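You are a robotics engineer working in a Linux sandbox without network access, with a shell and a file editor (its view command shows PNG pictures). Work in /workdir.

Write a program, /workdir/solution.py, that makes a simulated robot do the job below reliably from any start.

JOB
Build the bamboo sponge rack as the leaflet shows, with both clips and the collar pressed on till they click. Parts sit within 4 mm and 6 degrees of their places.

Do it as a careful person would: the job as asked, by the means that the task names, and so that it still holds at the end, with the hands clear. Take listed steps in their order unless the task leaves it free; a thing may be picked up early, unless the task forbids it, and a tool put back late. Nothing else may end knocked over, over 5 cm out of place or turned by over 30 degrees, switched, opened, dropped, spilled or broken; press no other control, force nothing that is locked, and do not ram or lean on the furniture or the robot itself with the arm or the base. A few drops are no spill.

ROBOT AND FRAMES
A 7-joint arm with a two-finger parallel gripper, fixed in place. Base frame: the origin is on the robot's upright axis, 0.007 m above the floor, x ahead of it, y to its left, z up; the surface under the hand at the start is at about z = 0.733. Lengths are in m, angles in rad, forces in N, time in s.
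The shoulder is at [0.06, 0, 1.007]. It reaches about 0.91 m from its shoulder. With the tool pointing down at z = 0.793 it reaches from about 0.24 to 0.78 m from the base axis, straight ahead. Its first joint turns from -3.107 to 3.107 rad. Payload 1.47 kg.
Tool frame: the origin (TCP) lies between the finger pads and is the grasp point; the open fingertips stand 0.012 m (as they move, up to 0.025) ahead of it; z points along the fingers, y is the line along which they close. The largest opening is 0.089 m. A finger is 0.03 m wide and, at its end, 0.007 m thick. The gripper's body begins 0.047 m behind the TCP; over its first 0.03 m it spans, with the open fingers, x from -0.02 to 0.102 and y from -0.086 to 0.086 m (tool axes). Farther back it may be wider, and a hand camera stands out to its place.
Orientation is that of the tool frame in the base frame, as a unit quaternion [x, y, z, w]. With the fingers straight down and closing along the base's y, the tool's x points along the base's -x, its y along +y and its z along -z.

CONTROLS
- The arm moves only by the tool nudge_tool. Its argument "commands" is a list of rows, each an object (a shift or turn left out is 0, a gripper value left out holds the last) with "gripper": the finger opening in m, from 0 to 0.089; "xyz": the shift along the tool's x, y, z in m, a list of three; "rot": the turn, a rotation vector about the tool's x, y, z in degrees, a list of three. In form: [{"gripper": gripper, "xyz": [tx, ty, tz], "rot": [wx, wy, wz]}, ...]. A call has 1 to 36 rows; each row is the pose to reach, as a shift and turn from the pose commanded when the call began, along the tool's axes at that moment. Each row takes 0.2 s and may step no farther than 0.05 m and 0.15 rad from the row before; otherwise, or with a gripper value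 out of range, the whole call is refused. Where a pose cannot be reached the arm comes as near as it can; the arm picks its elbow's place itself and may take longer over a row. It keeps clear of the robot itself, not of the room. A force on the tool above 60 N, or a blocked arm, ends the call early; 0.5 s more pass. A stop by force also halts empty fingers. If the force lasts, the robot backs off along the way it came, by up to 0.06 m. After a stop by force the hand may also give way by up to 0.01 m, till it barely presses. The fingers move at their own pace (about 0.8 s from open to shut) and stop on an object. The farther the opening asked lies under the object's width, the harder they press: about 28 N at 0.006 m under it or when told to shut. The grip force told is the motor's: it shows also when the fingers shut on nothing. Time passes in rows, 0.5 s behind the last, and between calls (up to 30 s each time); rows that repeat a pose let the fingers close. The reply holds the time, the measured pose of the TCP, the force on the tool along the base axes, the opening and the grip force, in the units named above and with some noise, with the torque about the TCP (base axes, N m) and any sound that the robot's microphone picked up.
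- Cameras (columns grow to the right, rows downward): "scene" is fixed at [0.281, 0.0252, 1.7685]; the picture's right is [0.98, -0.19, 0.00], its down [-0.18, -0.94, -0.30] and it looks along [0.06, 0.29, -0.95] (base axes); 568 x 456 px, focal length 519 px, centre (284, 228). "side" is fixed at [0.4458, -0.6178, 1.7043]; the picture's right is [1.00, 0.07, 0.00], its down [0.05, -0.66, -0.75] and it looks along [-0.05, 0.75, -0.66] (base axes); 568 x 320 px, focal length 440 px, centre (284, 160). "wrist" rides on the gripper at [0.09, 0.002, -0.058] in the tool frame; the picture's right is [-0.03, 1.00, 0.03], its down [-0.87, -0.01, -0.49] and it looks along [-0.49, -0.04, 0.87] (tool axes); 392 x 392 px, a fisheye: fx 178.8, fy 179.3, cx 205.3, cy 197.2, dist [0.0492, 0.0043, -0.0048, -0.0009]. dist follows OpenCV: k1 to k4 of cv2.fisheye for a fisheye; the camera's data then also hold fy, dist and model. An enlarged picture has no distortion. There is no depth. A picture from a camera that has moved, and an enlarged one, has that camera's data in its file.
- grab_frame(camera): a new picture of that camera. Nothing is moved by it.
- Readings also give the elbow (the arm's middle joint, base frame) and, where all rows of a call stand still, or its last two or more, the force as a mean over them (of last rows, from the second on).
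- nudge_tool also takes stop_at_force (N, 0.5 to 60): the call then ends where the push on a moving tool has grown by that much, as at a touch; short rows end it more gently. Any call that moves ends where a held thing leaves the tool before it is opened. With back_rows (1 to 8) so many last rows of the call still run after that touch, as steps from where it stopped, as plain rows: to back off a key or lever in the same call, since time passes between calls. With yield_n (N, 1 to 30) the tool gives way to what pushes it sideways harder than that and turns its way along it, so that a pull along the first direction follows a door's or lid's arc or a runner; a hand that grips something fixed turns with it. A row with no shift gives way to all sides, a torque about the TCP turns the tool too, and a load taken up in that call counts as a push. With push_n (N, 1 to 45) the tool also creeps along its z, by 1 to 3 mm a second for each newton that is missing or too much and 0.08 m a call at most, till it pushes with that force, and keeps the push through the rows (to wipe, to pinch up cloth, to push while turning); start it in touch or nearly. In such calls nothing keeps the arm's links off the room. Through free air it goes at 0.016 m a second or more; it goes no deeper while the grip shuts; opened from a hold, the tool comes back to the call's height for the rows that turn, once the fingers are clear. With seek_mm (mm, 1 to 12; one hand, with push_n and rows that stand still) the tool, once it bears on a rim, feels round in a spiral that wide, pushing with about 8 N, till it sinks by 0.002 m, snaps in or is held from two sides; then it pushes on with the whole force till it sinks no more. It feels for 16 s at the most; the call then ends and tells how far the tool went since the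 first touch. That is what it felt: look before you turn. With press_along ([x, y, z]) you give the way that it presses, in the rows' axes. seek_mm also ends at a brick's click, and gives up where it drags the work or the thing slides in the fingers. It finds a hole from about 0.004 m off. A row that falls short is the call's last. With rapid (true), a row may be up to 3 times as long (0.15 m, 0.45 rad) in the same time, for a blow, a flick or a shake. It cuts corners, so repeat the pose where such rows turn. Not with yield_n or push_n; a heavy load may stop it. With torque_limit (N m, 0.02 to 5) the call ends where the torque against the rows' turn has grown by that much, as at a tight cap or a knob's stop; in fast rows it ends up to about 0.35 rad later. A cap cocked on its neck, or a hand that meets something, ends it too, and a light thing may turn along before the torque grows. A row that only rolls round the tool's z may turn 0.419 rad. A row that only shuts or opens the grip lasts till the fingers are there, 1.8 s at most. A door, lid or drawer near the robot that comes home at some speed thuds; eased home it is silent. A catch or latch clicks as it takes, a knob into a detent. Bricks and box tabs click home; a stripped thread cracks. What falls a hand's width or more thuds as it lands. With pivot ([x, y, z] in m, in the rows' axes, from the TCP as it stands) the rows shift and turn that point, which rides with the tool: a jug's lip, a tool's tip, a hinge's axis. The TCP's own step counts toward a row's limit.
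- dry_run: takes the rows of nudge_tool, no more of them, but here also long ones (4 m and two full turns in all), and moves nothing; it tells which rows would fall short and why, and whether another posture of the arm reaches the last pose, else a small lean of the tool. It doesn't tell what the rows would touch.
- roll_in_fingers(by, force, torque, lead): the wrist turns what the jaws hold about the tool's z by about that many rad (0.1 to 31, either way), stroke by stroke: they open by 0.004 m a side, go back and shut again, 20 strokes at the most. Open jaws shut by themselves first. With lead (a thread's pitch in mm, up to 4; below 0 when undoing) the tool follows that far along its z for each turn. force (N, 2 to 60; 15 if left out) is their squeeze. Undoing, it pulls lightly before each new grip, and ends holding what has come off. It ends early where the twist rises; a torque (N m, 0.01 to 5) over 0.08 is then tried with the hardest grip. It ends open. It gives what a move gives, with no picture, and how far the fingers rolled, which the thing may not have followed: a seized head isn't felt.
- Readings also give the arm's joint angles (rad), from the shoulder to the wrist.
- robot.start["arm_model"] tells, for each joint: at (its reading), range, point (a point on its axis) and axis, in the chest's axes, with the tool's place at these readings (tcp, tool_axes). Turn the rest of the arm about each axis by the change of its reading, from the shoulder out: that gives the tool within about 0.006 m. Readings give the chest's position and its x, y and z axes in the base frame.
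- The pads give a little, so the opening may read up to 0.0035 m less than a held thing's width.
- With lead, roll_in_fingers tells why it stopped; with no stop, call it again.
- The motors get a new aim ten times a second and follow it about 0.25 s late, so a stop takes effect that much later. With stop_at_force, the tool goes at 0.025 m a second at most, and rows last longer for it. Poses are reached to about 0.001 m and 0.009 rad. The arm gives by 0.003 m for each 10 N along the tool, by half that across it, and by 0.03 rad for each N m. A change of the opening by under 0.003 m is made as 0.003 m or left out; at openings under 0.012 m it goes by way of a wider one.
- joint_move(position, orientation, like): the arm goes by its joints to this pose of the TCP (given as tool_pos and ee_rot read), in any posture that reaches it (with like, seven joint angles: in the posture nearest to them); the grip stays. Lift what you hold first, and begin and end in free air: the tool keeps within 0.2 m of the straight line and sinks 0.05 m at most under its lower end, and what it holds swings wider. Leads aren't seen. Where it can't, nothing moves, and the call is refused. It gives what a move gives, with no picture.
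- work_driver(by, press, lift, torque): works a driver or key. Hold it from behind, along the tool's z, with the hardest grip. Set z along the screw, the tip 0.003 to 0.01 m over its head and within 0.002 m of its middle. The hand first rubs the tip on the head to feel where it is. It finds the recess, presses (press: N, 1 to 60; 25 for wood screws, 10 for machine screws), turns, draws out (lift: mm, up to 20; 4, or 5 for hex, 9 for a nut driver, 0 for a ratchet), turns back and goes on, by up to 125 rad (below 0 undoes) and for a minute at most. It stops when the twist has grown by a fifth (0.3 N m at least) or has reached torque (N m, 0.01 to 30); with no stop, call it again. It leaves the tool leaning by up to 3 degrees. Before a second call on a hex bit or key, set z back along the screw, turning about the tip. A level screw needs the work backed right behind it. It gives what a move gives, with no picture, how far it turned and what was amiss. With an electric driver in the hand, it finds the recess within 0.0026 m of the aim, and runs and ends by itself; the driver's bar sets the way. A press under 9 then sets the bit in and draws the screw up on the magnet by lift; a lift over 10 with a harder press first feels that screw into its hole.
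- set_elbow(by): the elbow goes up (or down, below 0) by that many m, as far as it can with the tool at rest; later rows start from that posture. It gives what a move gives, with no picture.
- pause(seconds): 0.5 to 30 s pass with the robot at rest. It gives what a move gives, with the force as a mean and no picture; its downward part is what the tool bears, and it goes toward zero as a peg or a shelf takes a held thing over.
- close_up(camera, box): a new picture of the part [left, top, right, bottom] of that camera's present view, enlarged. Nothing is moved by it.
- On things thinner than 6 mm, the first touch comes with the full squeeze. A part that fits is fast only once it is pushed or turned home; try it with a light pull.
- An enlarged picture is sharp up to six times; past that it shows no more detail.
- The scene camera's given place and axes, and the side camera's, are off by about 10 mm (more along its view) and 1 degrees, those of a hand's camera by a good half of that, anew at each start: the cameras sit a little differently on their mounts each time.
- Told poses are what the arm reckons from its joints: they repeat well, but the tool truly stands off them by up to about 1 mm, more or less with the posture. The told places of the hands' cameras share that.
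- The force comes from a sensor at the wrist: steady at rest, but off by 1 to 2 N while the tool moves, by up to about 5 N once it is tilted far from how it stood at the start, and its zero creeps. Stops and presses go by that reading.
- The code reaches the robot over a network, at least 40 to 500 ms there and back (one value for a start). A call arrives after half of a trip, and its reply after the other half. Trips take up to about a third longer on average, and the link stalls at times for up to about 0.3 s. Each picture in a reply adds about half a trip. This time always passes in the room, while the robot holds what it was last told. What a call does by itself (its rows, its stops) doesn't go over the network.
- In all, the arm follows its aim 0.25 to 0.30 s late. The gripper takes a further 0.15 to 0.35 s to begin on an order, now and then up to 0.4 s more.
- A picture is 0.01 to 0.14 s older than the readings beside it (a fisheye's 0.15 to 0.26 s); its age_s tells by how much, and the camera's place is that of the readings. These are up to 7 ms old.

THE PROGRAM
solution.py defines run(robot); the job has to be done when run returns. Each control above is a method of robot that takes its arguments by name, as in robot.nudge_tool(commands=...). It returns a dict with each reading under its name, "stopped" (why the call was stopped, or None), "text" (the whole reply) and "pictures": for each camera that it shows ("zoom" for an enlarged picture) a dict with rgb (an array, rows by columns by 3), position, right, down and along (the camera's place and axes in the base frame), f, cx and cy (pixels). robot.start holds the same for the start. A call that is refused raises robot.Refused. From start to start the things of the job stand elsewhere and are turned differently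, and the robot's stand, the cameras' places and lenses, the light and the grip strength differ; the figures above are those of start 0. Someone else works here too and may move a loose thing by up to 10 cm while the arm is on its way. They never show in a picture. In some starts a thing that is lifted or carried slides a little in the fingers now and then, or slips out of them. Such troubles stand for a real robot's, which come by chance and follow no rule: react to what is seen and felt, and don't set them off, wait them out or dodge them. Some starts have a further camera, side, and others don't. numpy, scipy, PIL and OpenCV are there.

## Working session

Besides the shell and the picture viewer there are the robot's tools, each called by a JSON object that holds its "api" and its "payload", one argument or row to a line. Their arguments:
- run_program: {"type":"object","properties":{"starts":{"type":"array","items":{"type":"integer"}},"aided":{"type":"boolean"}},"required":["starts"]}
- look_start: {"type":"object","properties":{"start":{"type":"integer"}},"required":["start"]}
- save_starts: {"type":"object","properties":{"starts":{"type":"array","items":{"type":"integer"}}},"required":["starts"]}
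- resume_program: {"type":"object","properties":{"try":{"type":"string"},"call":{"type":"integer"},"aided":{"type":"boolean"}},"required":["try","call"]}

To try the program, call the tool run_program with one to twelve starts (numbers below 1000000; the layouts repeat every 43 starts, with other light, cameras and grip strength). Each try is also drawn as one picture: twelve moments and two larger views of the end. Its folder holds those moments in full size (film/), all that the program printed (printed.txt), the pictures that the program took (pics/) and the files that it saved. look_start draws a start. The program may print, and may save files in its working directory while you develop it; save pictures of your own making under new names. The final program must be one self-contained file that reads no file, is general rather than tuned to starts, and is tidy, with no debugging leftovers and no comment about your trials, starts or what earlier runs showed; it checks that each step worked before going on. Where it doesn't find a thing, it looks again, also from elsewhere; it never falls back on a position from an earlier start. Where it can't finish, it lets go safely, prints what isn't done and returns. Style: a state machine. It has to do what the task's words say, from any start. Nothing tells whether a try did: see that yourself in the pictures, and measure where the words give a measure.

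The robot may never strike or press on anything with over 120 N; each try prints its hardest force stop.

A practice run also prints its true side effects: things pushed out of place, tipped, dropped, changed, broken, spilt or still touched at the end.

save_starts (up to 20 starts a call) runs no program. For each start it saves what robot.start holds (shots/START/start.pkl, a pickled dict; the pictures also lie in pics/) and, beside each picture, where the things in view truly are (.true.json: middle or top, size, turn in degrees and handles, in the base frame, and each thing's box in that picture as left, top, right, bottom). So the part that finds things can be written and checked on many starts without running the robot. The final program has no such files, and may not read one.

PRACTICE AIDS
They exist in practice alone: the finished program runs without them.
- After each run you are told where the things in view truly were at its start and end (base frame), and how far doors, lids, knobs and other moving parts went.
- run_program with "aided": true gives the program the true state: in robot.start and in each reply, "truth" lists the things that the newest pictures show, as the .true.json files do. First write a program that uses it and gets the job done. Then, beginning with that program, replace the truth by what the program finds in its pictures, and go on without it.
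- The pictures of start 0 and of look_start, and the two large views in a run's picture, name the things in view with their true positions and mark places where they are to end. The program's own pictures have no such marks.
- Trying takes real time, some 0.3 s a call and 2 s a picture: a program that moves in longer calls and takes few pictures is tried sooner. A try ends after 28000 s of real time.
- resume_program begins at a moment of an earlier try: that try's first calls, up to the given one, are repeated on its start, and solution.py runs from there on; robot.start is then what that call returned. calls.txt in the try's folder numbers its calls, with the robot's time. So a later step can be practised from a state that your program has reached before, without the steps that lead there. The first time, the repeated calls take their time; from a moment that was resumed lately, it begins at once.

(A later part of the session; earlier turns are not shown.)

```bash
cd /workdir && cat src/e_arm.py && cat src/g_world.py
```

```text
# ---------------------------------------------------------------------------------------- the arm

WIDEST = 0.089
SETTLE_FORCE, PRESS_FORCE = 7.0, 45.0
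CREEP = 1.5 * MM        # the length of a row where a touch is to be felt
ROUGH_BOARD = 0.75       # a first guess at the height of the work


class Trouble(Exception):
    """A step did not work out; the job goes on from a fresh look."""


def fingertip(opening):
    """How far the fingertips stand ahead of the TCP."""
    return float(np.sqrt(0.055 ** 2 - (0.0355 - (WIDEST - opening) / 2) ** 2) - 0.03)


def finger_shape(opening):
    """The fingers' outline as the wrist camera sees it, in the tool frame."""
    shape = Shape(1.0)
    tip, pad = fingertip(opening) / MM, opening / 2 / MM
    chains = [[(15.1, 2.2, -1.7), (15.1, 7.2, -1.7), (15.1, 7.2, -14)],
              [(13, 0, -1.7), (-14.7, 0, -1.7), (-14.7, 0, -31)]]
    for side, chain in itertools.product((-1, 1), chains):
        corners = np.add(chain, (0, pad, tip)) * (1, side, 1)
        for a, b in zip(corners, corners[1:]):
            shape.line(a, b, X, X)
        shape.fill((-14, side * (pad + 1), tip - 30), (14, side * (pad + 7), tip - 3))
    return shape.done(1)


def hand_solid(opening, mount):
    """The hand in the tool frame, as it hides things; with a mount, as it needs room: with camera and hull."""
    tip, pad = fingertip(opening) / MM, opening / 2 / MM
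    boxes = [[(-22, -45, -77), (22, 45, -47)], [(-39, -53, -150), (39, 53, -77)],
             [(-66, -22, -145), (-39, 22, -90)], [(-47, -47, -290), (47, 47, -150)]]
    knuckle = np.interp(pad, (0, 12, 22, 44), (58, 55, 53, 42))
    steps = [(0, 16, 7.2), (16, 38, 11.5), (38, 46, 20), (46, 56, 34), (56, 64, 44), (64, tip + 100, knuckle)]
    for side, (near, far, thick) in itertools.product((-1, 1), steps):
        boxes.append([(-16, side * pad, tip - far), (16, side * (pad + thick), tip - near)])
    if mount is None:
        return Solid.of_corners(np.array(boxes) * MM)
    lens = mount[:3, 3] / MM
    boxes += [[lens + (-13, -14, -38), lens + (27, 14, 12)], [(39, -8, -130), lens + (10, 8, -30)]]
    backs = [pose(np.multiply((0, side * (pad + 7.2), tip), MM), side * 0.42 * X) @ pose((0, -side * 3 * MM, -0.03))
             for side in (-1, 1)]
    return Solid.union([Solid.of_corners(np.array(boxes) * MM), Solid(backs, [(0.016, 3 * MM, 0.03)] * 2)])


def limb_solid(points):
    """Upper arm, forearm and wrist, from the points on the joints' axes."""
    frames, halves = [], []
    for a, b, radius in ((0, 3, 0.075), (3, 5, 0.065), (5, 6, 0.05)):
        way = points[b] - points[a]
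        frames.append(pose(points[a] + way / 2, turn_onto(Z, way)))
        halves.append((radius, radius, np.linalg.norm(way) / 2 + (0.05 if b < 6 else 0)))
    return Solid(frames, halves)


def pointing_down(yaw, lean=0.0):
    """The tool's axes with its x (the camera's side) at the yaw, leaning about its y."""
    return (pose(turn=yaw * Z) @ pose(turn=np.pi * X) @ pose(turn=lean * Y))[:3, :3]


class Arm:
    """Moves the robot and takes its pictures."""

    def __init__(self, robot):
        self.robot, self.reading = robot, robot.start
        self.kinematics = Kinematics(robot.start)
        self.aim = pose(robot.start["tool_pos"], self.kinematics.tool[:3, :3])
        self.frames = {name: robot.grab_frame(camera=name)["pictures"][name] for name in ("scene", "wrist")}
        self.mount = inverse(self.aim) @ camera_pose(self.frames["wrist"])
        self.errors = {"scene": np.eye(4), "wrist": np.eye(4)}    # each camera's true pose in its told one
        self.steady, self.clicked, self.tare = True, False, np.zeros(3)

    @property
    def joints(self):
        return np.array(self.reading["joint angles"])

    @property
    def opening(self):
        return float(np.clip(self.reading["grip_width"], 0, WIDEST))

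    @property
    def force(self):
        return np.array(self.reading.get("mean force", self.reading["ft_force"])) - self.tare

    @property
    def tool(self):
        return pose(self.reading["tool_pos"], Rotation.from_quat(self.reading["ee_rot"]).as_matrix())

    def _note(self, reply, steady):
        self.reading, self.steady = reply, steady
        for sound in re.findall("click|snap|pop", " ".join(re.findall("heard.*", reply["text"]))):
            self.clicked = sound != "pop"

    def _lose_aim(self):
        """After a move that fell short, takes the pose where the arm comes to rest as the commanded one."""
        self.rest()
        self.aim = self.tool

    def glide(self, goal, pace=0.04, touch=None):
        """Moves straight to the goal, `pace` metres a row; tells whether it got there without a stop."""
        while True:
            step = inverse(self.aim) @ goal
            shift, turn = step[:3, 3], turn_of(step)
            count = 1 + int(max(np.linalg.norm(shift) / pace, np.linalg.norm(turn) / min(0.13, 8 * pace)))
            shares = np.minimum(np.arange(1, count + 3) / count, 1)[:36]
            rows = [{"xyz": (share * shift).tolist(), "rot": np.degrees(share * turn).tolist()} for share in shares]
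            guard = {"stop_at_force": float(touch)} if touch else {}
            self._note(self.robot.nudge_tool(commands=rows, **guard), steady=True)
            self.aim = self.aim @ pose(shares[-1] * shift, shares[-1] * turn)
            astray = distance(self.aim, self.tool) > 0.015 + 1.5 * MM * np.linalg.norm(self.force)
            if astray or self.reading["stopped"] or "out of reach" in self.reading["text"]:
                self._lose_aim()
                return False
            if shares[-1] == 1:
                return True

    def move(self, goal, pace=0.04):
        if not self.glide(goal, pace):
            raise Trouble("the arm was held up")

    def swing(self, goal, joints):
        """Moves by the joints to a pose, in a given posture."""
        if np.allclose(goal, self.aim, atol=1e-4) and np.abs(joints - self.joints).max() < 0.2:
            return
        try:
            reply = self.robot.joint_move(position=goal[:3, 3].tolist(), like=joints.tolist(),
                                          orientation=Rotation.from_matrix(goal[:3, :3]).as_quat().tolist())
        except self.robot.Refused as refusal:
            if np.abs(joints - self.joints).max() < 0.4:
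                raise Trouble(f"the arm cannot go there: {refusal}") from refusal
            halfway = (joints + self.joints) / 2
            self.swing(self.kinematics.forward(halfway[None])[0][0], halfway)
            self.swing(goal, joints)
            return
        self._note(reply, steady=False)
        self.aim = goal
        if reply["stopped"] or distance(goal, self.tool) > 0.005:
            self._lose_aim()
            raise Trouble("the arm was held up")

    def lower(self, goal):
        """Creeps from free air toward the goal till a touch; forces count from what was felt in the air."""
        self.tare += self.force
        self.glide(goal, CREEP, touch=6)

    def press(self, level, force):
        """Presses down in steps, giving way to the side, till a click, the force or the level; then eases off."""
        start = self.aim
        while not self.clicked and self.force[2] < force and self.tool[2, 3] > level:
            give = np.clip(0.6 * self.force[:2], -2, 2)
            if distance(self.aim, start) > 0.06 or not self.glide(shifted(self.aim, np.append(give, -3.5) * MM), CREEP):
                break
        if distance(self.aim, self.tool) > 2 * MM:
            self.glide(pose(self.tool[:3, 3] - MM * Z, start[:3, :3]), 3 * CREEP)

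    def grip(self, opening):
        row = {"gripper": float(np.clip(opening, 0, WIDEST))}
        self._note(self.robot.nudge_tool(commands=[row] * 4), steady=True)

    def rest(self):
        self._note(self.robot.pause(seconds=0.5), steady=True)

    def body(self, joints):
        """The whole arm in a posture."""
        tools, _, points = self.kinematics.forward(joints[None])
        return Solid.union([limb_solid(points[0]), hand_solid(self.opening, self.mount).at(tools[0])])

    def _close_up(self, name, low, high):
        data = self.frames[name]
        corners = np.array(list(itertools.product(*zip(low, high))))
        if data.get("model") == "fisheye":
            corners = cv2.fisheye.distortPoints(corners[None], np.eye(3), np.array(data["dist"], float))[0]
        pixels = corners * (data["f"], data.get("fy", data["f"])) + (data["cx"], data["cy"])
        box = np.clip(np.sort(pixels, axis=0)[1:3] + [[-2], [2]], 0, data["rgb"].shape[1::-1])
        return self.robot.close_up(camera=name, box=box.round().astype(int).ravel().tolist())["pictures"]["zoom"]

    def _mosaic(self, name, low, high, tiles):
        """One picture of a window, given in tangents, pieced together from close-ups."""
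        need = (high - low) / self.frames[name]["rgb"].shape[1::-1]
        counts = np.ceil(tiles * need / need.max() - 0.2).clip(1).astype(int)
        focal = float((counts / need).min())
        cuts = [np.linspace(0, size, n + 1).astype(int) for size, n in zip((high - low) * focal, counts)]
        rgb = np.zeros((cuts[1][-1], cuts[0][-1], 3), np.uint8)
        for (left, right), (top, bottom) in itertools.product(*[zip(cut, cut[1:]) for cut in cuts]):
            left, top = max(0, left - 6), max(0, top - 6)
            corner = low + np.divide((left, top), focal)
            tile = self._close_up(name, corner, low + np.divide((right, bottom), focal))
            ratio = tile["f"] / focal
            warp = np.c_[ratio * np.eye(2), corner * tile["f"] + (tile["cx"], tile["cy"]) + (ratio - 1) / 2]
            piece = cv2.warpAffine(tile["rgb"].astype(np.float32), warp, (int(right - left), int(bottom - top)),
                                   flags=cv2.INTER_CUBIC | cv2.WARP_INVERSE_MAP, borderMode=cv2.BORDER_REPLICATE)
            place = rgb[top:bottom, left:right]
            shared = place.any(2)
            place[:] = np.clip(piece * (place[shared].sum(0) + 1) / (piece[shared].sum(0) + 1), 0, 255).round()
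        return {**tile, "rgb": rgb, "f": focal, "cx": -low[0] * focal, "cy": -low[1] * focal}

    def look(self, name, points, margin=0.01, tiles=1):
        """A list with a close view of the points; it is empty if the camera does not have them in view."""
        data = self.frames[name]
        told = self.aim @ self.mount if name == "wrist" else camera_pose(data)
        field = (np.array([(0, 0), data["rgb"].shape[1::-1]]) - (data["cx"], data["cy"])) / data["f"]
        local = carry(inverse(told @ self.errors[name]), points)
        depth = np.maximum(local[:, 2:], 0.02)
        low = np.clip(((local[:, :2] - margin) / depth).min(0), *field.clip(-1.1, 1.1))
        high = np.clip(((local[:, :2] + margin) / depth).max(0), *field.clip(-1.1, 1.1))
        if (high - low).min() * data["f"] < 16:
            return []
        if not self.steady:
            self.rest()
        picture = self._mosaic(name, low, high, tiles) if tiles > 1 else self._close_up(name, low, high)
        told = camera_pose(picture)
        if name == "scene":
            return [View(picture, told @ self.errors[name], self.body(self.joints))]
        tool = told @ inverse(self.mount)
        hand = hand_solid(self.opening, None).at(tool)
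        return [View(picture, told @ self.errors[name], Solid(hand.frames, hand.halves + 0.4 * MM), tool)]


# -------------------------------------------------------------------------------------- the world

Area = namedtuple("Area", "low high")
Area.__doc__ = "Two corners of a part of the table, in the rack's millimetres."
WORK_AREA = Area((-500, -190), (440, 230))
WIDE_AREA = Area((-650, -330), (620, 330))
RACK_AREA = Area((-200, -130), (200, 130))
BOARD_TURNS = np.arange(-30, 30, 0.5)
GRAIN = 1.6 * MM
SURE, LIKELY = 0.57, 0.42       # a find that ends the search; one that will do if none is better

Find = namedtuple("Find", "pose sure count")
Find.__doc__ = "A part's fitted pose, how sure that is from 0 to 1, and how many edge points were in view."
SURENESS = operator.attrgetter("sure")


class World:
    """The rack's base, what stands around it, and the parts."""

    def __init__(self, rack, scale):
        self.scale = scale
        self.base, self.board = base_shape().done(scale), board_shape().done(scale)
        self.level, self.table = rack[2, 3], rack[2, 3] - BOARD * scale * MM
        self.kinds = catalogue(scale)
        self.parts = [Part(kind) for kind in self.kinds.values() for _ in range(kind.count)]
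        self.seats = leaflet_seats(self.kinds, scale)
        self.leaflet = NOTHING
        self._place(rack)

    def _place(self, rack):
        self.rack = rack
        table = Solid([pose((*rack[:2, 3], self.table - 0.1))], [(2, 2, 0.1)])
        base, board = self.base.solid.at(rack), self.board.solid.at(rack)
        self.slabs, self.ridges = Solid.union([base[0], board[0], table]), Solid.union([base[1:], board[1:]])
        self.site = Solid(base.frames[0], base.halves[0] + (-0.005, -0.005, 0.2))     # the room over the base

    def spot(self, x, y, z=0.0):
        """A point given in the rack's millimetres."""
        return carry(self.rack, np.array([x, y, z]) * self.scale * MM)

    def known(self, but=()):
        return [part for part in self.parts if part.pose is not None and part not in but]

    def loose(self, but=()):
        return self.known([*but, *[seat.part for seat in self.seats]])

    def lost(self, kind):
        return [part for part in self.parts if part.kind is kind and part.pose is None]

    def open_seats(self):
        return [seat for seat in self.seats if seat.part is None]

    def fill(self, seat, part):
        seat.part, part.pose = part, self.rack @ seat.place

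    @contextlib.contextmanager
    def imagined(self):
        """What is done to the parts and seats in this block is undone after it."""
        poses, fillings = [part.pose for part in self.parts], [seat.part for seat in self.seats]
        try:
            yield
        finally:
            for part, seat, frame, filling in zip(self.parts, self.seats, poses, fillings):
                part.pose, seat.part = frame, filling

    def clutter(self, but=()):
        """All that stands on the table, the board and the base's plate."""
        return Solid.union([self.ridges, self.leaflet, *[part.solid for part in self.known(but)]])

    def solid(self, but=()):
        return Solid.union([self.slabs, self.clutter(but)])

    def screen(self, but=()):
        """What may hide a part; the ground is taken a little lower, so as not to bury one."""
        ground = Solid.union([self.slabs, self.ridges]).at(pose(-2 * MM * Z))
        return Solid.union([ground, *[part.solid for part in self.known(but)]])

    def floor(self, points):
        """The height of the table, the board or the base's plate under each point."""
        x, y, _ = carry(inverse(self.rack), points).T / (self.scale * MM)
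        on_board, on_base = (np.abs(x) < 389) & (np.abs(y - 9.5) < 149), (np.abs(x) < 150) & (np.abs(y) < 86)
        return self.table + (BOARD * on_board + PLATE * on_base) * self.scale * MM

    def laid(self, kind, frame, sight=Z):
        """The pose in which a part comes to rest when it is let down along a line of sight."""
        for _ in range(3):
            points = carry(frame, np.concatenate([kind.shape.points, 0.97 * kind.shape.skin]))
            x, y, _ = (points - frame[:3, 3]).T
            rise, *tilt = linprog([1, 0, 0], np.c_[-np.ones(len(x)), -y, x], points[:, 2] - self.floor(points),
                                  bounds=[(None, None), (-0.2, 0.2), (-0.2, 0.2)]).x
            frame = shifted(turned(frame, (*tilt, 0)), rise * sight)
        return frame

    def register(self, view):
        """Corrects a wide view's camera by where it shows the base and the board."""
        front, span = inverse(view.camera) @ self.rack, view.eye[2] - self.level

        def in_camera(values):
            return pose(values[:3], values[3:]) @ front

        sights = [Sight(view, shape, in_camera, self.screen()) for shape in (self.base, self.board)]
        fit = fit_edges(sights, [MM] * 3 + [MM / span] * 2 + [0.003])
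        view.camera = self.rack @ inverse(in_camera(fit.values))

    def board_motion(self, view):
        """How the board, with the base on it, has been moved on the table; None if it has not."""
        front, screen = inverse(view.camera), self.screen()

        def near(guess, spread):
            def moved(values):
                return guess @ pose((*values[:2], 0), values[2] * Z)

            sights = [Sight(view, shape, lambda values: front @ moved(values), screen.at(guess @ inverse(self.rack)))
                      for shape in (self.base, self.board)]
            fit = fit_edges(sights, [spread, spread, spread / 0.3])
            return Find(moved(fit.values), fit.support, fit.count)

        there = near(self.rack, 0.7 * MM)
        if there.sure > SURE:
            return None
        leads = Chart(view, self.board, self.rack, (0.13, 0.13), 3 * MM).match("wood", yawed(0 * X, BOARD_TURNS), 6)
        best = max([there] + [near(lead, 3 * MM) for _, lead in leads], key=SURENESS)
        if best.sure < max(1.15 * there.sure, LIKELY) or within(best.pose, self.rack, 2 * MM, 0.5):
            return None
        return best.pose @ inverse(self.rack)

    def taken_along(self, frame, motion):
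        """Where a thing ends when the board moves."""
        return motion @ frame if self.floor(frame[:3, 3]) > self.table + MM else frame

    def move_board(self, motion):
        for part in self.known():
            part.pose = self.taken_along(part.pose, motion)
        self._place(motion @ self.rack)

    def find_leaflet(self, views):
        """Places the leaflet; unseen, it is taken to stand close behind the board."""
        shape = leaflet_shape().done(1)
        usual = pose(self.spot(0, 235, -3), self.rack[:3, :3])
        best, support = usual @ pose(-0.04 * Y), 0.3
        for view in views:
            chart = Chart(view, shape, usual, (0.18, 0.08), 0.002)
            for _, lead in chart.match("white", yawed(0 * X, np.arange(-20, 20, 0.7)), 3):
                found, fit = fit_pose(shape, lead, [view], [0.005, 0.005, 0.008, 0.03, 0.002, 0.015],
                                      shifts=along_sight(view, lead), tries=100)
                if fit.support > support and fit.count > 100:
                    best, support = found, fit.support
        self.leaflet = shape.solid.at(best)

    def refit(self, part, guess, views, spread, **options):
        """A part's pose fitted near a guess, and how sure that is, from 0 to 1."""
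        kind, screen = part.kind, self.screen(but=[part])
        found, fit = fit_pose(kind.shape, guess, views, spread, screen, **options)
        tints = [0.0]
        for view in views:
            points = carry(found, kind.shape.skin)
            pixels = view.project(points)
            hidden = Solid.union([screen, view.blind]).hides(points, view.eye)
            columns, rows = pixels[view.holds(pixels) & ~hidden].round().astype(int).T
            tints += list(view.tinted(kind.tint)[rows, columns])
        seen = min(1.0, fit.count / (0.2 * len(kind.shape.points)))
        return Find(kind.squared(found), fit.support * min(1.0, 1.5 * np.mean(tints)) * seen, fit.count)

    def locate(self, seat, views, newcomer):
        """A seat's pose, from where the views show the base and the parts that it rests on."""
        nominal = self.rack @ seat.place
        bearers = [(self.base, pose(), None)] + [(other.kind.shape, other.place, other.part) for other in seat.on]

        def bearer(values, number):
            frame = shifted(turned(self.rack, values[3:6], nominal[:3, 3]), values[:3]) @ bearers[number][1]
            return frame @ pose(*values.reshape(-1, 2, 3)[number]) if number else frame

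        def sight(view, number):
            front, (shape, _, part) = inverse(view.camera), bearers[number]
            return Sight(view, shape, lambda values: front @ bearer(values, number), self.screen(but=[part, newcomer]))

        sights = [sight(view, number) for view in views for number in range(len(bearers))]
        fit = fit_edges(sights, [1.5 * MM] * 3 + [0.005] * 3 + ([0.5 * MM] * 3 + [0.006] * 3) * len(seat.on), 40)
        if not seat.on:
            return Find(bearer(fit.values, 0) @ seat.place, fit.support, fit.count)
        offsets = [(seat.place - other.place)[:3, 3] * (0, 1, 1) for other in seat.on]
        ends = np.array([bearer(fit.values, number) @ pose(offset) for number, offset in enumerate(offsets, 1)])
        swing = turn_onto(ends[0, :3, 0], (ends[-1] - ends[0])[:3, 3])
        return Find(pose(ends[:, :3, 3].mean(0), turned(ends[0], swing)[:3, :3]), fit.support, fit.count)

    def grounded(self, part, find, views, shifts):
        """The find with the part at rest on the ground, unless the pictures speak against that."""
        rested = self.refit(part, self.laid(part.kind, find.pose, shifts[:, 2]), views,
                            [MM, MM, 0.3 * MM, 0.003, 0.003, 0.02], shifts=shifts, turns=np.eye(3))
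        return rested._replace(sure=max(rested.sure, find.sure)) if rested.sure > 0.8 * find.sure else find

    def _leads(self, kind, rest, view, area):
        """Rough poses of a kind of part, lying in one way, that one view suggests."""
        lying = carry(pose(turn=rest.turn), kind.shape.corners)
        height = lying[:, 2].max()
        grain = GRAIN * max(1.0, (height / 0.025) ** 0.5)
        step = rest.step or np.degrees(1.7 * grain / np.linalg.norm(lying[:, :2], axis=1).max())
        attitudes = yawed(rest.turn, np.arange(0, rest.span, step))
        half = np.clip(1.2 * grain * (view.eye[2] - self.level) / height, 0.02, 0.16)
        low, high = np.multiply(area, self.scale * MM)
        counts = np.ceil((high - low) / (2 * half))
        leads = []
        for index in np.ndindex(*counts.astype(int)):
            cell = self.rack @ pose((*low + (high - low) * np.add(index, 0.5) / counts, height - 4 * MM))
            if view.holds(view.project(cell[:3, 3]), -half * view.focal / distance(view.camera, cell)):
                chart = Chart(view, kind.shape, cell, (high - low) / counts / 2, grain)
                leads += chart.match(kind.tint, attitudes, 12)
        return [lead for _, lead in sorted(leads, key=lambda lead: -lead[0])]

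    def _odd_leads(self, kind, views, area):
        """Rough poses of a kind of part that may lie on or lean against other things."""
        things = [(self.base, self.rack), (self.board, self.rack), *[(p.kind.shape, p.pose) for p in self.known()]]
        traces = []
        for view in views:
            known = []
            for shape, frame in things:
                points, tangents, _ = shape.edges_from(carry(inverse(frame), view.eye))
                known += [carry(frame, points + k * shape.step * MM / 3 * tangents) for k in (-1, 0, 1)]
            traces.append(Traces(view, kind.tint, np.concatenate(known), self.leaflet, self.level))
        x, y = np.random.default_rng(0).uniform(area.low, area.high, (20000, 2)).T
        z = np.random.default_rng(1).triangular(-BOARD, 0, 130, len(x))
        return rummage(kind.shape, traces, carry(self.rack, np.c_[x, y, z] * self.scale * MM), self.table)

    def _follow_up(self, part, lead, view, views):
        """The best fit near a lead, also trying the part slid along itself, rolled and turned over."""
        size = np.abs(part.kind.shape.corners).max(0)
        lying, lengthwise = np.abs(lead[2, :3]) @ size, np.eye(3)[size.argmax()]
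        turns = np.minimum(0.12, 0.005 / np.maximum(size[[1, 2, 0]], size[[2, 0, 1]]))
        if lying > 0.04:
            turns *= np.maximum(np.abs(lead[2, :3]), 0.3)

        def near(guess):
            spread = [1.3 * GRAIN, 1.3 * GRAIN, 0.004, *turns]
            return self.refit(part, guess, views, spread, shifts=along_sight(view, guess), tries=60)

        def either_way(find):
            both = find, near(find.pose @ pose(turn=np.pi * X))
            return max(both, key=lambda way: (way.sure - 0.3) * way.count * (1 + 0.03 * way.pose[2, 2]))

        best = max(near(lead), near(self.laid(part.kind, lead, along_sight(view, lead)[:, 2])), key=SURENESS)
        for slide in (0, 8, -8, 18, -18, 8, -8) if size.max() > 0.06 else (0,):
            if best.sure > 0.2:
                best = max(best, near(best.pose @ pose(slide * MM * lengthwise)), key=SURENESS)
        if best.sure > 0.3:
            rolled = near(best.pose @ pose(turn=QUARTER * lengthwise))
            best = max(either_way(best), either_way(rolled) if rolled.sure > 0.3 else rolled, key=SURENESS)
            best = self.grounded(part, best, views, along_sight(view, best.pose))
        return best

    def recheck(self, part, views):
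        """Follows a loose part that the views should show, or notes that it is gone."""
        shifts = along_sight(views[0], part.pose)
        find = self.refit(part, part.pose, views, [1.2 * MM] * 3 + [0.015] * 3, shifts=shifts)
        if find.count > 0.2 * len(part.kind.shape.points):
            if find.sure > 0.5:
                find = self.grounded(part, find, views, shifts)
            else:
                find = self._follow_up(part, part.pose, views[0], views)
            part.pose = find.pose if find.sure > 0.33 else None
        return find

    def compare(self, part, goal, views):
        """The part fitted at a goal, or where it is taken to be if that is clearly better, and its offset."""
        there = self.refit(part, goal, views, [0.8 * MM] * 3 + [0.01] * 3)
        near = self.refit(part, part.pose, views, [2 * MM] * 3 + [0.025] * 3, tries=80)
        find = there if there.sure > 0.9 * near.sure else near
        return find, min(part.kind.offset(find.pose, goal, view.eye) for view in views)

    def verify(self, seat, views):
        """Empties a seat if the views show that its part has left it. A part that others hold down stays."""
        part = seat.part
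        others = Solid.union([other.part.solid for other in self.seats if other.part and other is not seat])
        if part.solid.at(pose(0.012 * Z)).gap(others) > -2 * MM:
            find, offset = self.compare(part, part.pose, views)
            if find.count > 0.2 * len(part.kind.shape.points) and (find.sure < 0.25 or offset > part.kind.play + MM):
                seat.part, part.pose = None, find.pose if find.sure > 0.4 else None

    def refresh(self, views):
        for part in self.loose():
            self.recheck(part, views)
        for seat in self.seats:
            if seat.part:
                self.verify(seat, views)

    def _accept(self, kind, finds, least):
        """Gives lost parts the surest of the finds that rest on something and overlap nothing."""
        for find in sorted(finds, key=lambda find: -find.sure - 0.06 * find.pose[2, 2]):
            if self.lost(kind) and find.sure > least:
                resting = -0.003 < kind.shape.solid.at(find.pose).gap(self.solid()) < 0.006
                if resting and all(distance(find.pose, part.pose) > 0.005 for part in self.known()):
                    self.lost(kind)[0].pose = find.pose

    def _pursue(self, kind, leads, view, views):
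        """Follows up the first few leads that are not inside something; gives what was found."""
        finds, tried, most = [], [], 3 + 3 * len(self.lost(kind))
        for lead in leads:
            body = kind.shape.solid.at(shifted(lead, 0.004 * along_sight(view, lead)[:, 2]))
            if body.gap(self.solid()) > -0.008 and sum(body.gap(other) < -0.004 for other in tried) < 3:
                tried.append(body)
                finds.append(self._follow_up(self.lost(kind)[0], lead, view, views))
                self._accept(kind, finds[-1:], SURE)
            if not self.lost(kind) or len(tried) == most:
                break
        return finds

    def search(self, views, area):
        """Looks for the lost parts: first as they lie on level ground, then in any attitude."""
        finds = {kind: [] for kind in self.kinds.values()}
        for kind in finds:
            for rest, view in itertools.product(kind.rests, views):
                tall = carry(pose(turn=rest.turn), kind.shape.corners)[:, 2].max() > 0.03
                if self.lost(kind) and (view is views[0] or not tall):
                    finds[kind] += self._pursue(kind, self._leads(kind, rest, view, area), view, views)
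        for kind in finds:
            if self.lost(kind):
                finds[kind] += self._pursue(kind, self._odd_leads(kind, views, area), views[0], views)
        for least, kind in itertools.product((0.52, 0.47, LIKELY), finds):
            self._accept(kind, finds[kind], least)
```

```bash
cd /workdir && cat src/i_grasp.py && cat src/h_move.py && cat res.py lg.sh tr.sh
```

```text
# ----------------------------------------------------------------------------------------- grasps

HOVER = 0.055       # the hand looks at a part from at least this far over its grasp
STEEPEST = np.radians(62)
FAR = 0.69          # from the shoulder; a little beyond this the hand cannot point straight down
AWKWARD = 8         # the cost of a move that is better made in two
SHALLOW_BITES = (8 * MM, 3.5 * MM, 1 * MM)
PLAYS = (16 * MM, 10 * MM, 6 * MM)      # how much wider than a part the fingers open; they let go by the least

Pick = namedtuple("Pick", "cost tool hold width")
Plan = namedtuple("Plan", "cost part grasp hold width opening goal seat", defaults=[None] * 7)
Plan.__doc__ = "A move: grasp is the tool's pose on the lying part, hold the part's pose in the shut fingers."
COST = operator.attrgetter("cost")


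def way_out(tool):
    """The way up between the fingers."""
    return unit(Z - tool[2, 1] * tool[:3, 1])


def lean_of(tools):
    return np.arccos(np.clip(-tools[..., 2, 2], -1, 1))


class Planner:
    """Chooses grasps that leave the hand room both where a part lies and where it is to go."""

    def __init__(self, arm, world):
        self.arm, self.world = arm, world
        self.hand = functools.cache(functools.partial(hand_solid, mount=arm.mount))
        self.column = Solid([pose(arm.kinematics.shoulder - 0.2 * Z)], [(0.12, 0.12, 0.32)])

    def hover(self, tool, part):
        """The pose over a grasp in which the fingers are clear of the part."""
        for rise in np.arange(HOVER, 0.26, 0.02):
            if self.hand(0.0).at(shifted(tool, rise * way_out(tool))).gap(part.solid) > 0.015:
                break
        return shifted(tool, rise * way_out(tool))

    def _picks(self, part):
        """The tool's poses for taking the part, each as deep as the floor allows.

        Far out the hand may also cant toward the robot; the squeeze then squares the part in the fingers.
        """
        kind, inward = part.kind, (self.arm.kinematics.shoulder - part.pose[:3, 3]) * (1, 1, 0)
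        cants = (0, 0.07, 0.15) if np.linalg.norm(inward) > FAR and kind.spin is None else (0,)
        for pinch, side, degrees, cant in itertools.product(kind.pinches, (1, -1), range(-60, 61, 15), cants):
            across, lean = side * part.pose[:3, :3] @ pinch.axis, np.radians(degrees)
            up = unit(Z - across[2] * across)
            along = np.sin(lean) * np.cross(across, up) - np.cos(lean) * up
            if -along[2] < np.cos(STEEPEST):
                continue
            point = carry(part.pose, pinch.point)
            canted = turned(np.eye(4), cant * np.sign(inward @ across) * np.cross(up, across), point)
            tool = canted @ pose(point + (kind.bite - fingertip(pinch.width)) * along,
                                 np.array([np.cross(across, along), across, along]).T)
            least = max(0.0, MM - self.hand(pinch.width).at(tool).gap(self.world.slabs)) / up[2]
            blind = unit(part.pose[:3, :3] @ (pinch.point * (1, 1, 0))) @ tool[:3, 0] > 0.3
            full = kind.bite * np.cos(lean) + 0.015 * abs(np.sin(lean))
            for depth in [full - least] + [depth for depth in SHALLOW_BITES if depth < full - least - 1.5 * MM]:
                if depth > 0:
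                    weak = (full - depth) / 0.01 + 3 * np.exp(-depth / 0.002)
                    cost = pinch.cost + 2 * lean_of(tool) ** 2 + weak + 2 * blind + 8 * cant ** 0.5
                    raised = shifted(tool, (full - depth) * up)
                    yield Pick(cost, raised, inverse(raised) @ canted @ part.pose, pinch.width)

    def _postures(self, tools, rise):
        """Postures for the poses, and their room there and `rise` above."""
        joints, room = self.arm.kinematics.solve(tools)
        return joints, np.minimum(room, self.arm.kinematics.follow(shifted(tools, rise * Z), joints, 6)[1])

    def _crowding(self, tool, joints, width, clutter, plays=PLAYS):
        """The cost of what stands near the hand on its way to a pose, and the best opening for that way."""
        limbs = limb_solid(self.arm.kinematics.forward(joints[None])[2][0])
        if limbs.gap(clutter) < 0.01 or self.hand(width).at(tool).gap(self.column) < 0:
            return np.inf, width
        options = []
        for rank, play in enumerate(plays):
            hand = self.hand(width + play)
            way = Solid.union([hand.at(shifted(tool, rise * way_out(tool))) for rise in (0, 0.03, 0.06, 0.09, 0.12)])
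            gap = way.gap(clutter, 0.007)
            clear = gap > MM and hand.at(tool).gap(self.world.slabs) > 0
            options.append((0.6 * rank + 3 * (1 - gap / 0.007) ** 2 if clear else np.inf, width + play))
            if options[-1][0] < 0.6 * (rank + 1):
                break
        return min(options)

    def plan(self, part, goals, seat=None):
        """The best way to bring the part to one of the goals, or None. After a failure it tries other grasps."""
        kind, clutter = part.kind, self.world.clutter(but=[part])
        picks = list(self._picks(part))
        if not picks or not goals:
            return None
        pick_tools = np.array([pick.tool for pick in picks])
        pick_joints, pick_room = self._postures(pick_tools, HOVER)
        tools = np.array(goals) @ np.linalg.inv([[pick.hold] for pick in picks])
        costs = np.array([[pick.cost] for pick in picks]) + (12 if kind.clicks else 4) * lean_of(tools) ** 2
        costs += np.random.default_rng(part.failures).uniform(0, 3 * part.failures, (len(picks), 1))
        costs[(lean_of(tools) > STEEPEST) | (pick_room < JOINT_ROOM)[:, None]] = np.inf

        @functools.cache
        def at_pick(number):
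            _, tool, _, width = picks[number]
            if self.hand(width + 4 * MM).at(tool).gap(part.solid, 0.004) < 0.8 * MM:
                return np.inf, width
            return self._crowding(tool, pick_joints[number], width, clutter)

        best = Plan(np.inf)
        order = np.argsort(costs, axis=None)[:np.isfinite(costs).sum()]
        while len(order) and costs.flat[order[0]] < best.cost:
            batch, order = np.unravel_index(order[:60], costs.shape), order[60:]
            for i, j, joints, room in zip(*batch, *self._postures(tools[batch], HOVER)):
                cost = costs[i, j] + 0.1 * np.abs(joints - pick_joints[i]).max()
                cost += abs(joints[2]) + abs(pick_joints[i, 2]) + 3 * max(0, 0.3 - min(room, pick_room[i]))
                if room > JOINT_ROOM and cost < best.cost and cost + at_pick(i)[0] < best.cost:
                    crowding, _ = self._crowding(tools[i, j], joints, picks[i].width, clutter, PLAYS[-1:])
                    plan = Plan(cost + at_pick(i)[0] + crowding, part, inverse(part.pose) @ pick_tools[i],
                                picks[i].hold, picks[i].width, at_pick(i)[1], goals[j], seat)
                    best = min(best, plan, key=COST)
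        return best if best.part else None

    def to_seat(self, part, seat):
        return self.plan(part, [self.world.rack @ seat.place @ like for like in part.kind.likes], seat)

    def free_places(self, part, turns):
        """Poses on bare spots of the board in easy reach, with the part turned from upright as given."""
        world, shape = self.world, part.kind.shape
        clutter = Solid.union([world.clutter(but=[part]), world.site])
        spots = [world.spot(x, y) for x in range(-360, 361, 30) for y in range(-120, 141, 20)]

        def merit(spot):
            room = Solid([pose(spot)], [(MM, MM, 0.2)]).gap(clutter, 0.07)
            return room - 0.2 * abs(np.linalg.norm((spot - self.arm.kinematics.shoulder)[:2]) - 0.48)

        places, footing = [], np.clip(1.2 * shape.corners, -0.065, 0.065)
        for spot in sorted(spots, key=merit, reverse=True):
            if len(places) < 40 and all(np.linalg.norm((place[:3, 3] - spot)[:2]) > 0.05 for place in places):
                for attitude in itertools.chain(*[yawed(turn, range(0, 360, 30)) for turn in turns]):
                    place = shifted(attitude, spot - carry(attitude, shape.corners)[:, 2].min() * Z)
                    on_board = np.abs(world.floor(carry(place, footing)) - world.level).max() < MM
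                    if on_board and shape.solid.at(place).gap(clutter) > 0.008:
                        places.append(place)
        return places

    def to_regrasp(self, part, seat):
        """A way to set the part down so that a second grasp can seat it, or None."""
        for turns in ([0 * X], part.kind.halfway):
            places = self.free_places(part, turns)
            for _ in range(5):
                plan = self.plan(part, places)
                if plan is None:
                    break
                with self.world.imagined():
                    part.pose = self.world.laid(part.kind, plan.goal)
                    if self.to_seat(part, seat):
                        return plan
                places = [place for place in places if place is not plan.goal]
        return None

    def to_aside(self, part):
        """A way to set the part down elsewhere, upright if that can be, or None."""
        up = part.pose[2, :3] * (np.abs(part.pose[2, :3]) == np.abs(part.pose[2, :3]).max())
        places = self.free_places(part, [0 * X, turn_onto(up + 1e-6 * X, Z)])
        return self.plan(part, [place for place in places if distance(place, part.pose) > 0.08])

    def to_fill(self, seat, parts):
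        """The best next move toward filling the seat with one of the parts, or None."""
        for way in (self.to_seat, self.to_regrasp):
            plans = [plan for part in parts if part.kind is seat.kind and (plan := way(part, seat))]
            if plans:
                return min(plans, key=COST)
        return None

    def hemmed_in(self):
        """The parts that the growing rack would leave little room to take when their turn comes."""
        world, parts = self.world, []
        with world.imagined():
            for seat in world.open_seats():
                spare = [part for part in world.loose() if part.kind is seat.kind]
                if spare:
                    part = max(spare, key=lambda part: part.solid.gap(world.site, 0.12))
                    if part.solid.gap(world.site, 0.12) < 0.12 and seat is not world.seats[0]:
                        plan = self.to_fill(seat, [part])
                        if plan is None or plan.cost > AWKWARD:
                            parts.append(part)
                    world.fill(seat, part)
        return parts

    def next_move(self, seat):
        """What to do next: clear the base, fill the seat, or make room about its part."""
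        world = self.world
        on_site = [part for part in world.loose() if part.solid.gap(world.site) < 0]
        wanted = on_site or [part for part in world.loose() if part.kind is seat.kind]
        crowd = [other for other in world.loose()
                 if any(other is not part and other.solid.gap(part.solid, 0.04) < 0.04 for part in wanted)]
        return self.to_fill(seat, wanted) or next(filter(None, map(self.to_aside, on_site + crowd + wanted)), None)


# ----------------------------------------------------------------------------------------- routes

HEADROOM = 0.18     # above the board; the rack does not stand as high
SAFE_GAP = 0.022


class Mover:
    """Takes the arm, and what it carries, from place to place clear of all that is known."""

    def __init__(self, arm, world):
        self.arm, self.world = arm, world
        self.held, self.hold = None, None       # the part in the fingers, and its pose in the tool frame

    def load(self):
        """The hand and what it carries, in the tool frame."""
        carried = self.held.kind.shape.solid.at(self.hold) if self.held else NOTHING
        return Solid.union([hand_solid(self.arm.opening, self.arm.mount), carried])

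    def _gaps(self, start, end, load, obstacles):
        """The gaps to the obstacles along a swing, and the tool's level distances from the swing's two ends."""
        tools, _, points = self.arm.kinematics.forward(np.linspace(start, end, 12 + int(12 * np.abs(end - start).max())))
        gaps = [Solid.union([load.at(tool), limb_solid(links)]).gap(obstacles) for tool, links in zip(tools, points)]
        return np.array(gaps), np.linalg.norm(tools[:, :2, 3] - tools[[0, -1], None, :2, 3], axis=2)

    def _raised(self, tool, joints, load, level, obstacles):
        """Stops over a pose from which the load clears a level: straight over it, else leaning in or drawn in."""
        rise = max(0.0, level - load.at(tool).corners()[:, 2].min())
        inward = unit((self.arm.kinematics.shoulder - tool[:3, 3]) * (1, 1, 0))
        stops = np.array([turned(shifted(tool, rise * Z + way * inward), lean * np.cross(Z, inward))
                          for way in (0, 0.03, -0.03, 0.07, 0.12, 0.18) for lean in (0, 0.15, 0.3)])
        for stop, posture, room in zip(stops, *self.arm.kinematics.follow(stops, joints)):
            if room > 0.01:
                gaps, ways = self._gaps(joints, posture, load, obstacles)
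                if (gaps > np.minimum(min(gaps[0] - 2 * MM, 3 * MM) + 0.15 * ways[0], SAFE_GAP)).all():
                    yield stop, posture

    def _route(self, goal, joints, arriving):
        """Two stops on the way to the goal: over everything with an empty hand, as low as is clear with a part."""
        arm, world, leaving = self.arm, self.world, self.load()
        obstacles = world.solid(but=[self.held])
        low = (0.035, 0.055, 0.08, 0.12, 0.16) if self.held and len(world.known()) == len(world.parts) else ()
        for height in (*low, HEADROOM, HEADROOM + 0.05, HEADROOM + 0.11):
            stops = [itertools.islice(self._raised(*end, world.level + height, obstacles), 1 if height in low else 3)
                     for end in ((arm.aim, arm.joints, leaving), (goal, joints, arriving))]
            for first, second in itertools.product(*stops):
                gaps, ways = self._gaps(first[1], second[1], Solid.union([leaving, arriving]), obstacles)
                if (gaps > np.minimum(0.01 + 0.15 * ways.min(0), SAFE_GAP)).all():
                    return first, second
        raise Trouble("there is no clear way for the arm")

    def travel(self, goal, joints=None, opening=None):
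        """Goes to the goal; an empty hand can take a new opening on the way."""
        arm = self.arm
        if joints is None:
            (joints,), (room,) = arm.kinematics.solve(goal[None])
            if room < 0.01:
                raise Trouble("that is out of the arm's reach")
        first, second = self._route(goal, joints, self.load() if opening is None else hand_solid(opening, arm.mount))
        arm.swing(*first)
        if opening is not None:
            arm.grip(opening)
        arm.swing(*second)
        straight_down = np.allclose(second[0][:2], goal[:2]) and distance(second[0], goal) > 0.03
        if straight_down and not arm.glide(goal, 0.01, touch=8):
            raise Trouble("the hand met something on its way down")
        arm.swing(goal, joints)

    def view(self, point, span, yaws, leans=(25, 15, 35, 5, 45)):
        """Aims the wrist camera at a point from `span` away, at the first yaw and lean (degrees) in reach."""
        arm, world = self.arm, self.world
        goals = []
        for yaw, lean in itertools.product(yaws, leans):
            tool = pose(turn=world.rack[:3, :3] @ pointing_down(*np.radians([yaw, lean])))
            sight = (tool @ arm.mount)[:3, 2]
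            tool = shifted(tool, point - carry(tool @ arm.mount, span * Z))
            short = world.level + HEADROOM - self.load().at(tool).corners()[:, 2].min()
            goals.append(shifted(tool, max(0.0, short) * sight / sight[2]))
        for goal, joints, room in zip(goals, *arm.kinematics.solve(np.array(goals), swivels=(0.0,))):
            if room > 2 * JOINT_ROOM and arm.body(joints).gap(world.clutter()) > SAFE_GAP:
                with contextlib.suppress(Trouble):
                    self.travel(goal, joints)
                    return True
        return False

    def stand_aside(self):
        """Takes the arm out of the scene camera's sight of the board."""
        arm, middle = self.arm, self.world.rack[:3, 3]
        shoulder = arm.kinematics.shoulder
        ahead = np.arctan2(*(middle - shoulder)[1::-1])
        area = carry(pose(middle, ahead * Z), list(itertools.product(np.linspace(-0.22, 0.22, 8),
                                                                     np.linspace(-0.52, 0.52, 18), [0])))
        goals = np.array([pose(carry(pose(shoulder, bearing * Z), (out, 0, 0.02)), pointing_down(bearing + side))
                          for bearing in ahead + np.radians([-75, -60, -45, 45, 60, 75])
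                          for out in (0.3, 0.4) for side in (-QUARTER, QUARTER)])
        postures, room = arm.kinematics.solve(goals, swivels=(0.0,))
        hidden = np.array([arm.body(joints).hides(area, np.array(arm.frames["scene"]["position"])).mean()
                           for joints in postures])
        costs = 10 * hidden + 0.1 * np.abs(postures - arm.joints).max(1) + 0.3 * postures[:, 0] ** 2
        for best in np.argsort(costs + 100 * (room < 2 * JOINT_ROOM))[:8]:
            with contextlib.suppress(Trouble):
                return self.travel(goals[best], postures[best])


import sys,glob,shutil,re
d=sorted(glob.glob(f'runs/{sys.argv[1]}*'))[0]
S=sorted(glob.glob(d+'/state_*.pkl'))
if len(sys.argv)<3: print(' '.join(s.split('state_')[1][:-4].lstrip('0') for s in S)); sys.exit()
f=[s for s in S if sys.argv[2] in s.split('state_')[1]][0]; shutil.copy(f,'resume.pkl'); t=float(f.split('state_')[1].split('_')[0])
L=open(d+'/calls.txt').read().split('\n')
for l in L:
    m=re.search(r'([\d.]+) ?s',l)
    if m and abs(float(m.group(1))-t)<2: print(l[:110])
#!/bin/bash
# short log: lg.sh RUN [from-pattern]
sed -n "/${2:-== CHOOSE}/,\$p" $(ls -d runs/$1* | head -1)/log.txt | awk '/^      t/ && !/STOP|\[.*\[.*\[/ {next} /^== (CHOOSE|APPROACH|GRASP|CARRY|RELEASE)/ {next} /^   view/ {v=$2; next} /^   (locate|recheck)/ {print "v" v $0; next} {print}' | sed 's/  */ /g; s/\[ /[/g; s/ \]/]/g' | cut -c1-${3:-170}
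#!/bin/bash
# lines before each trouble: tr.sh RUN [n]
./lg.sh $1 ORIENT | grep -v "follow\|verify\|recheck .*holder" | awk -v n=${2:-5} '/PLAN/{p=$0} {b[NR]=$0} /TROUBLE/{print "--" p; for(i=NR-n;i<NR;i++) if (b[i]!=p) print b[i]}' | cut -c1-150
```

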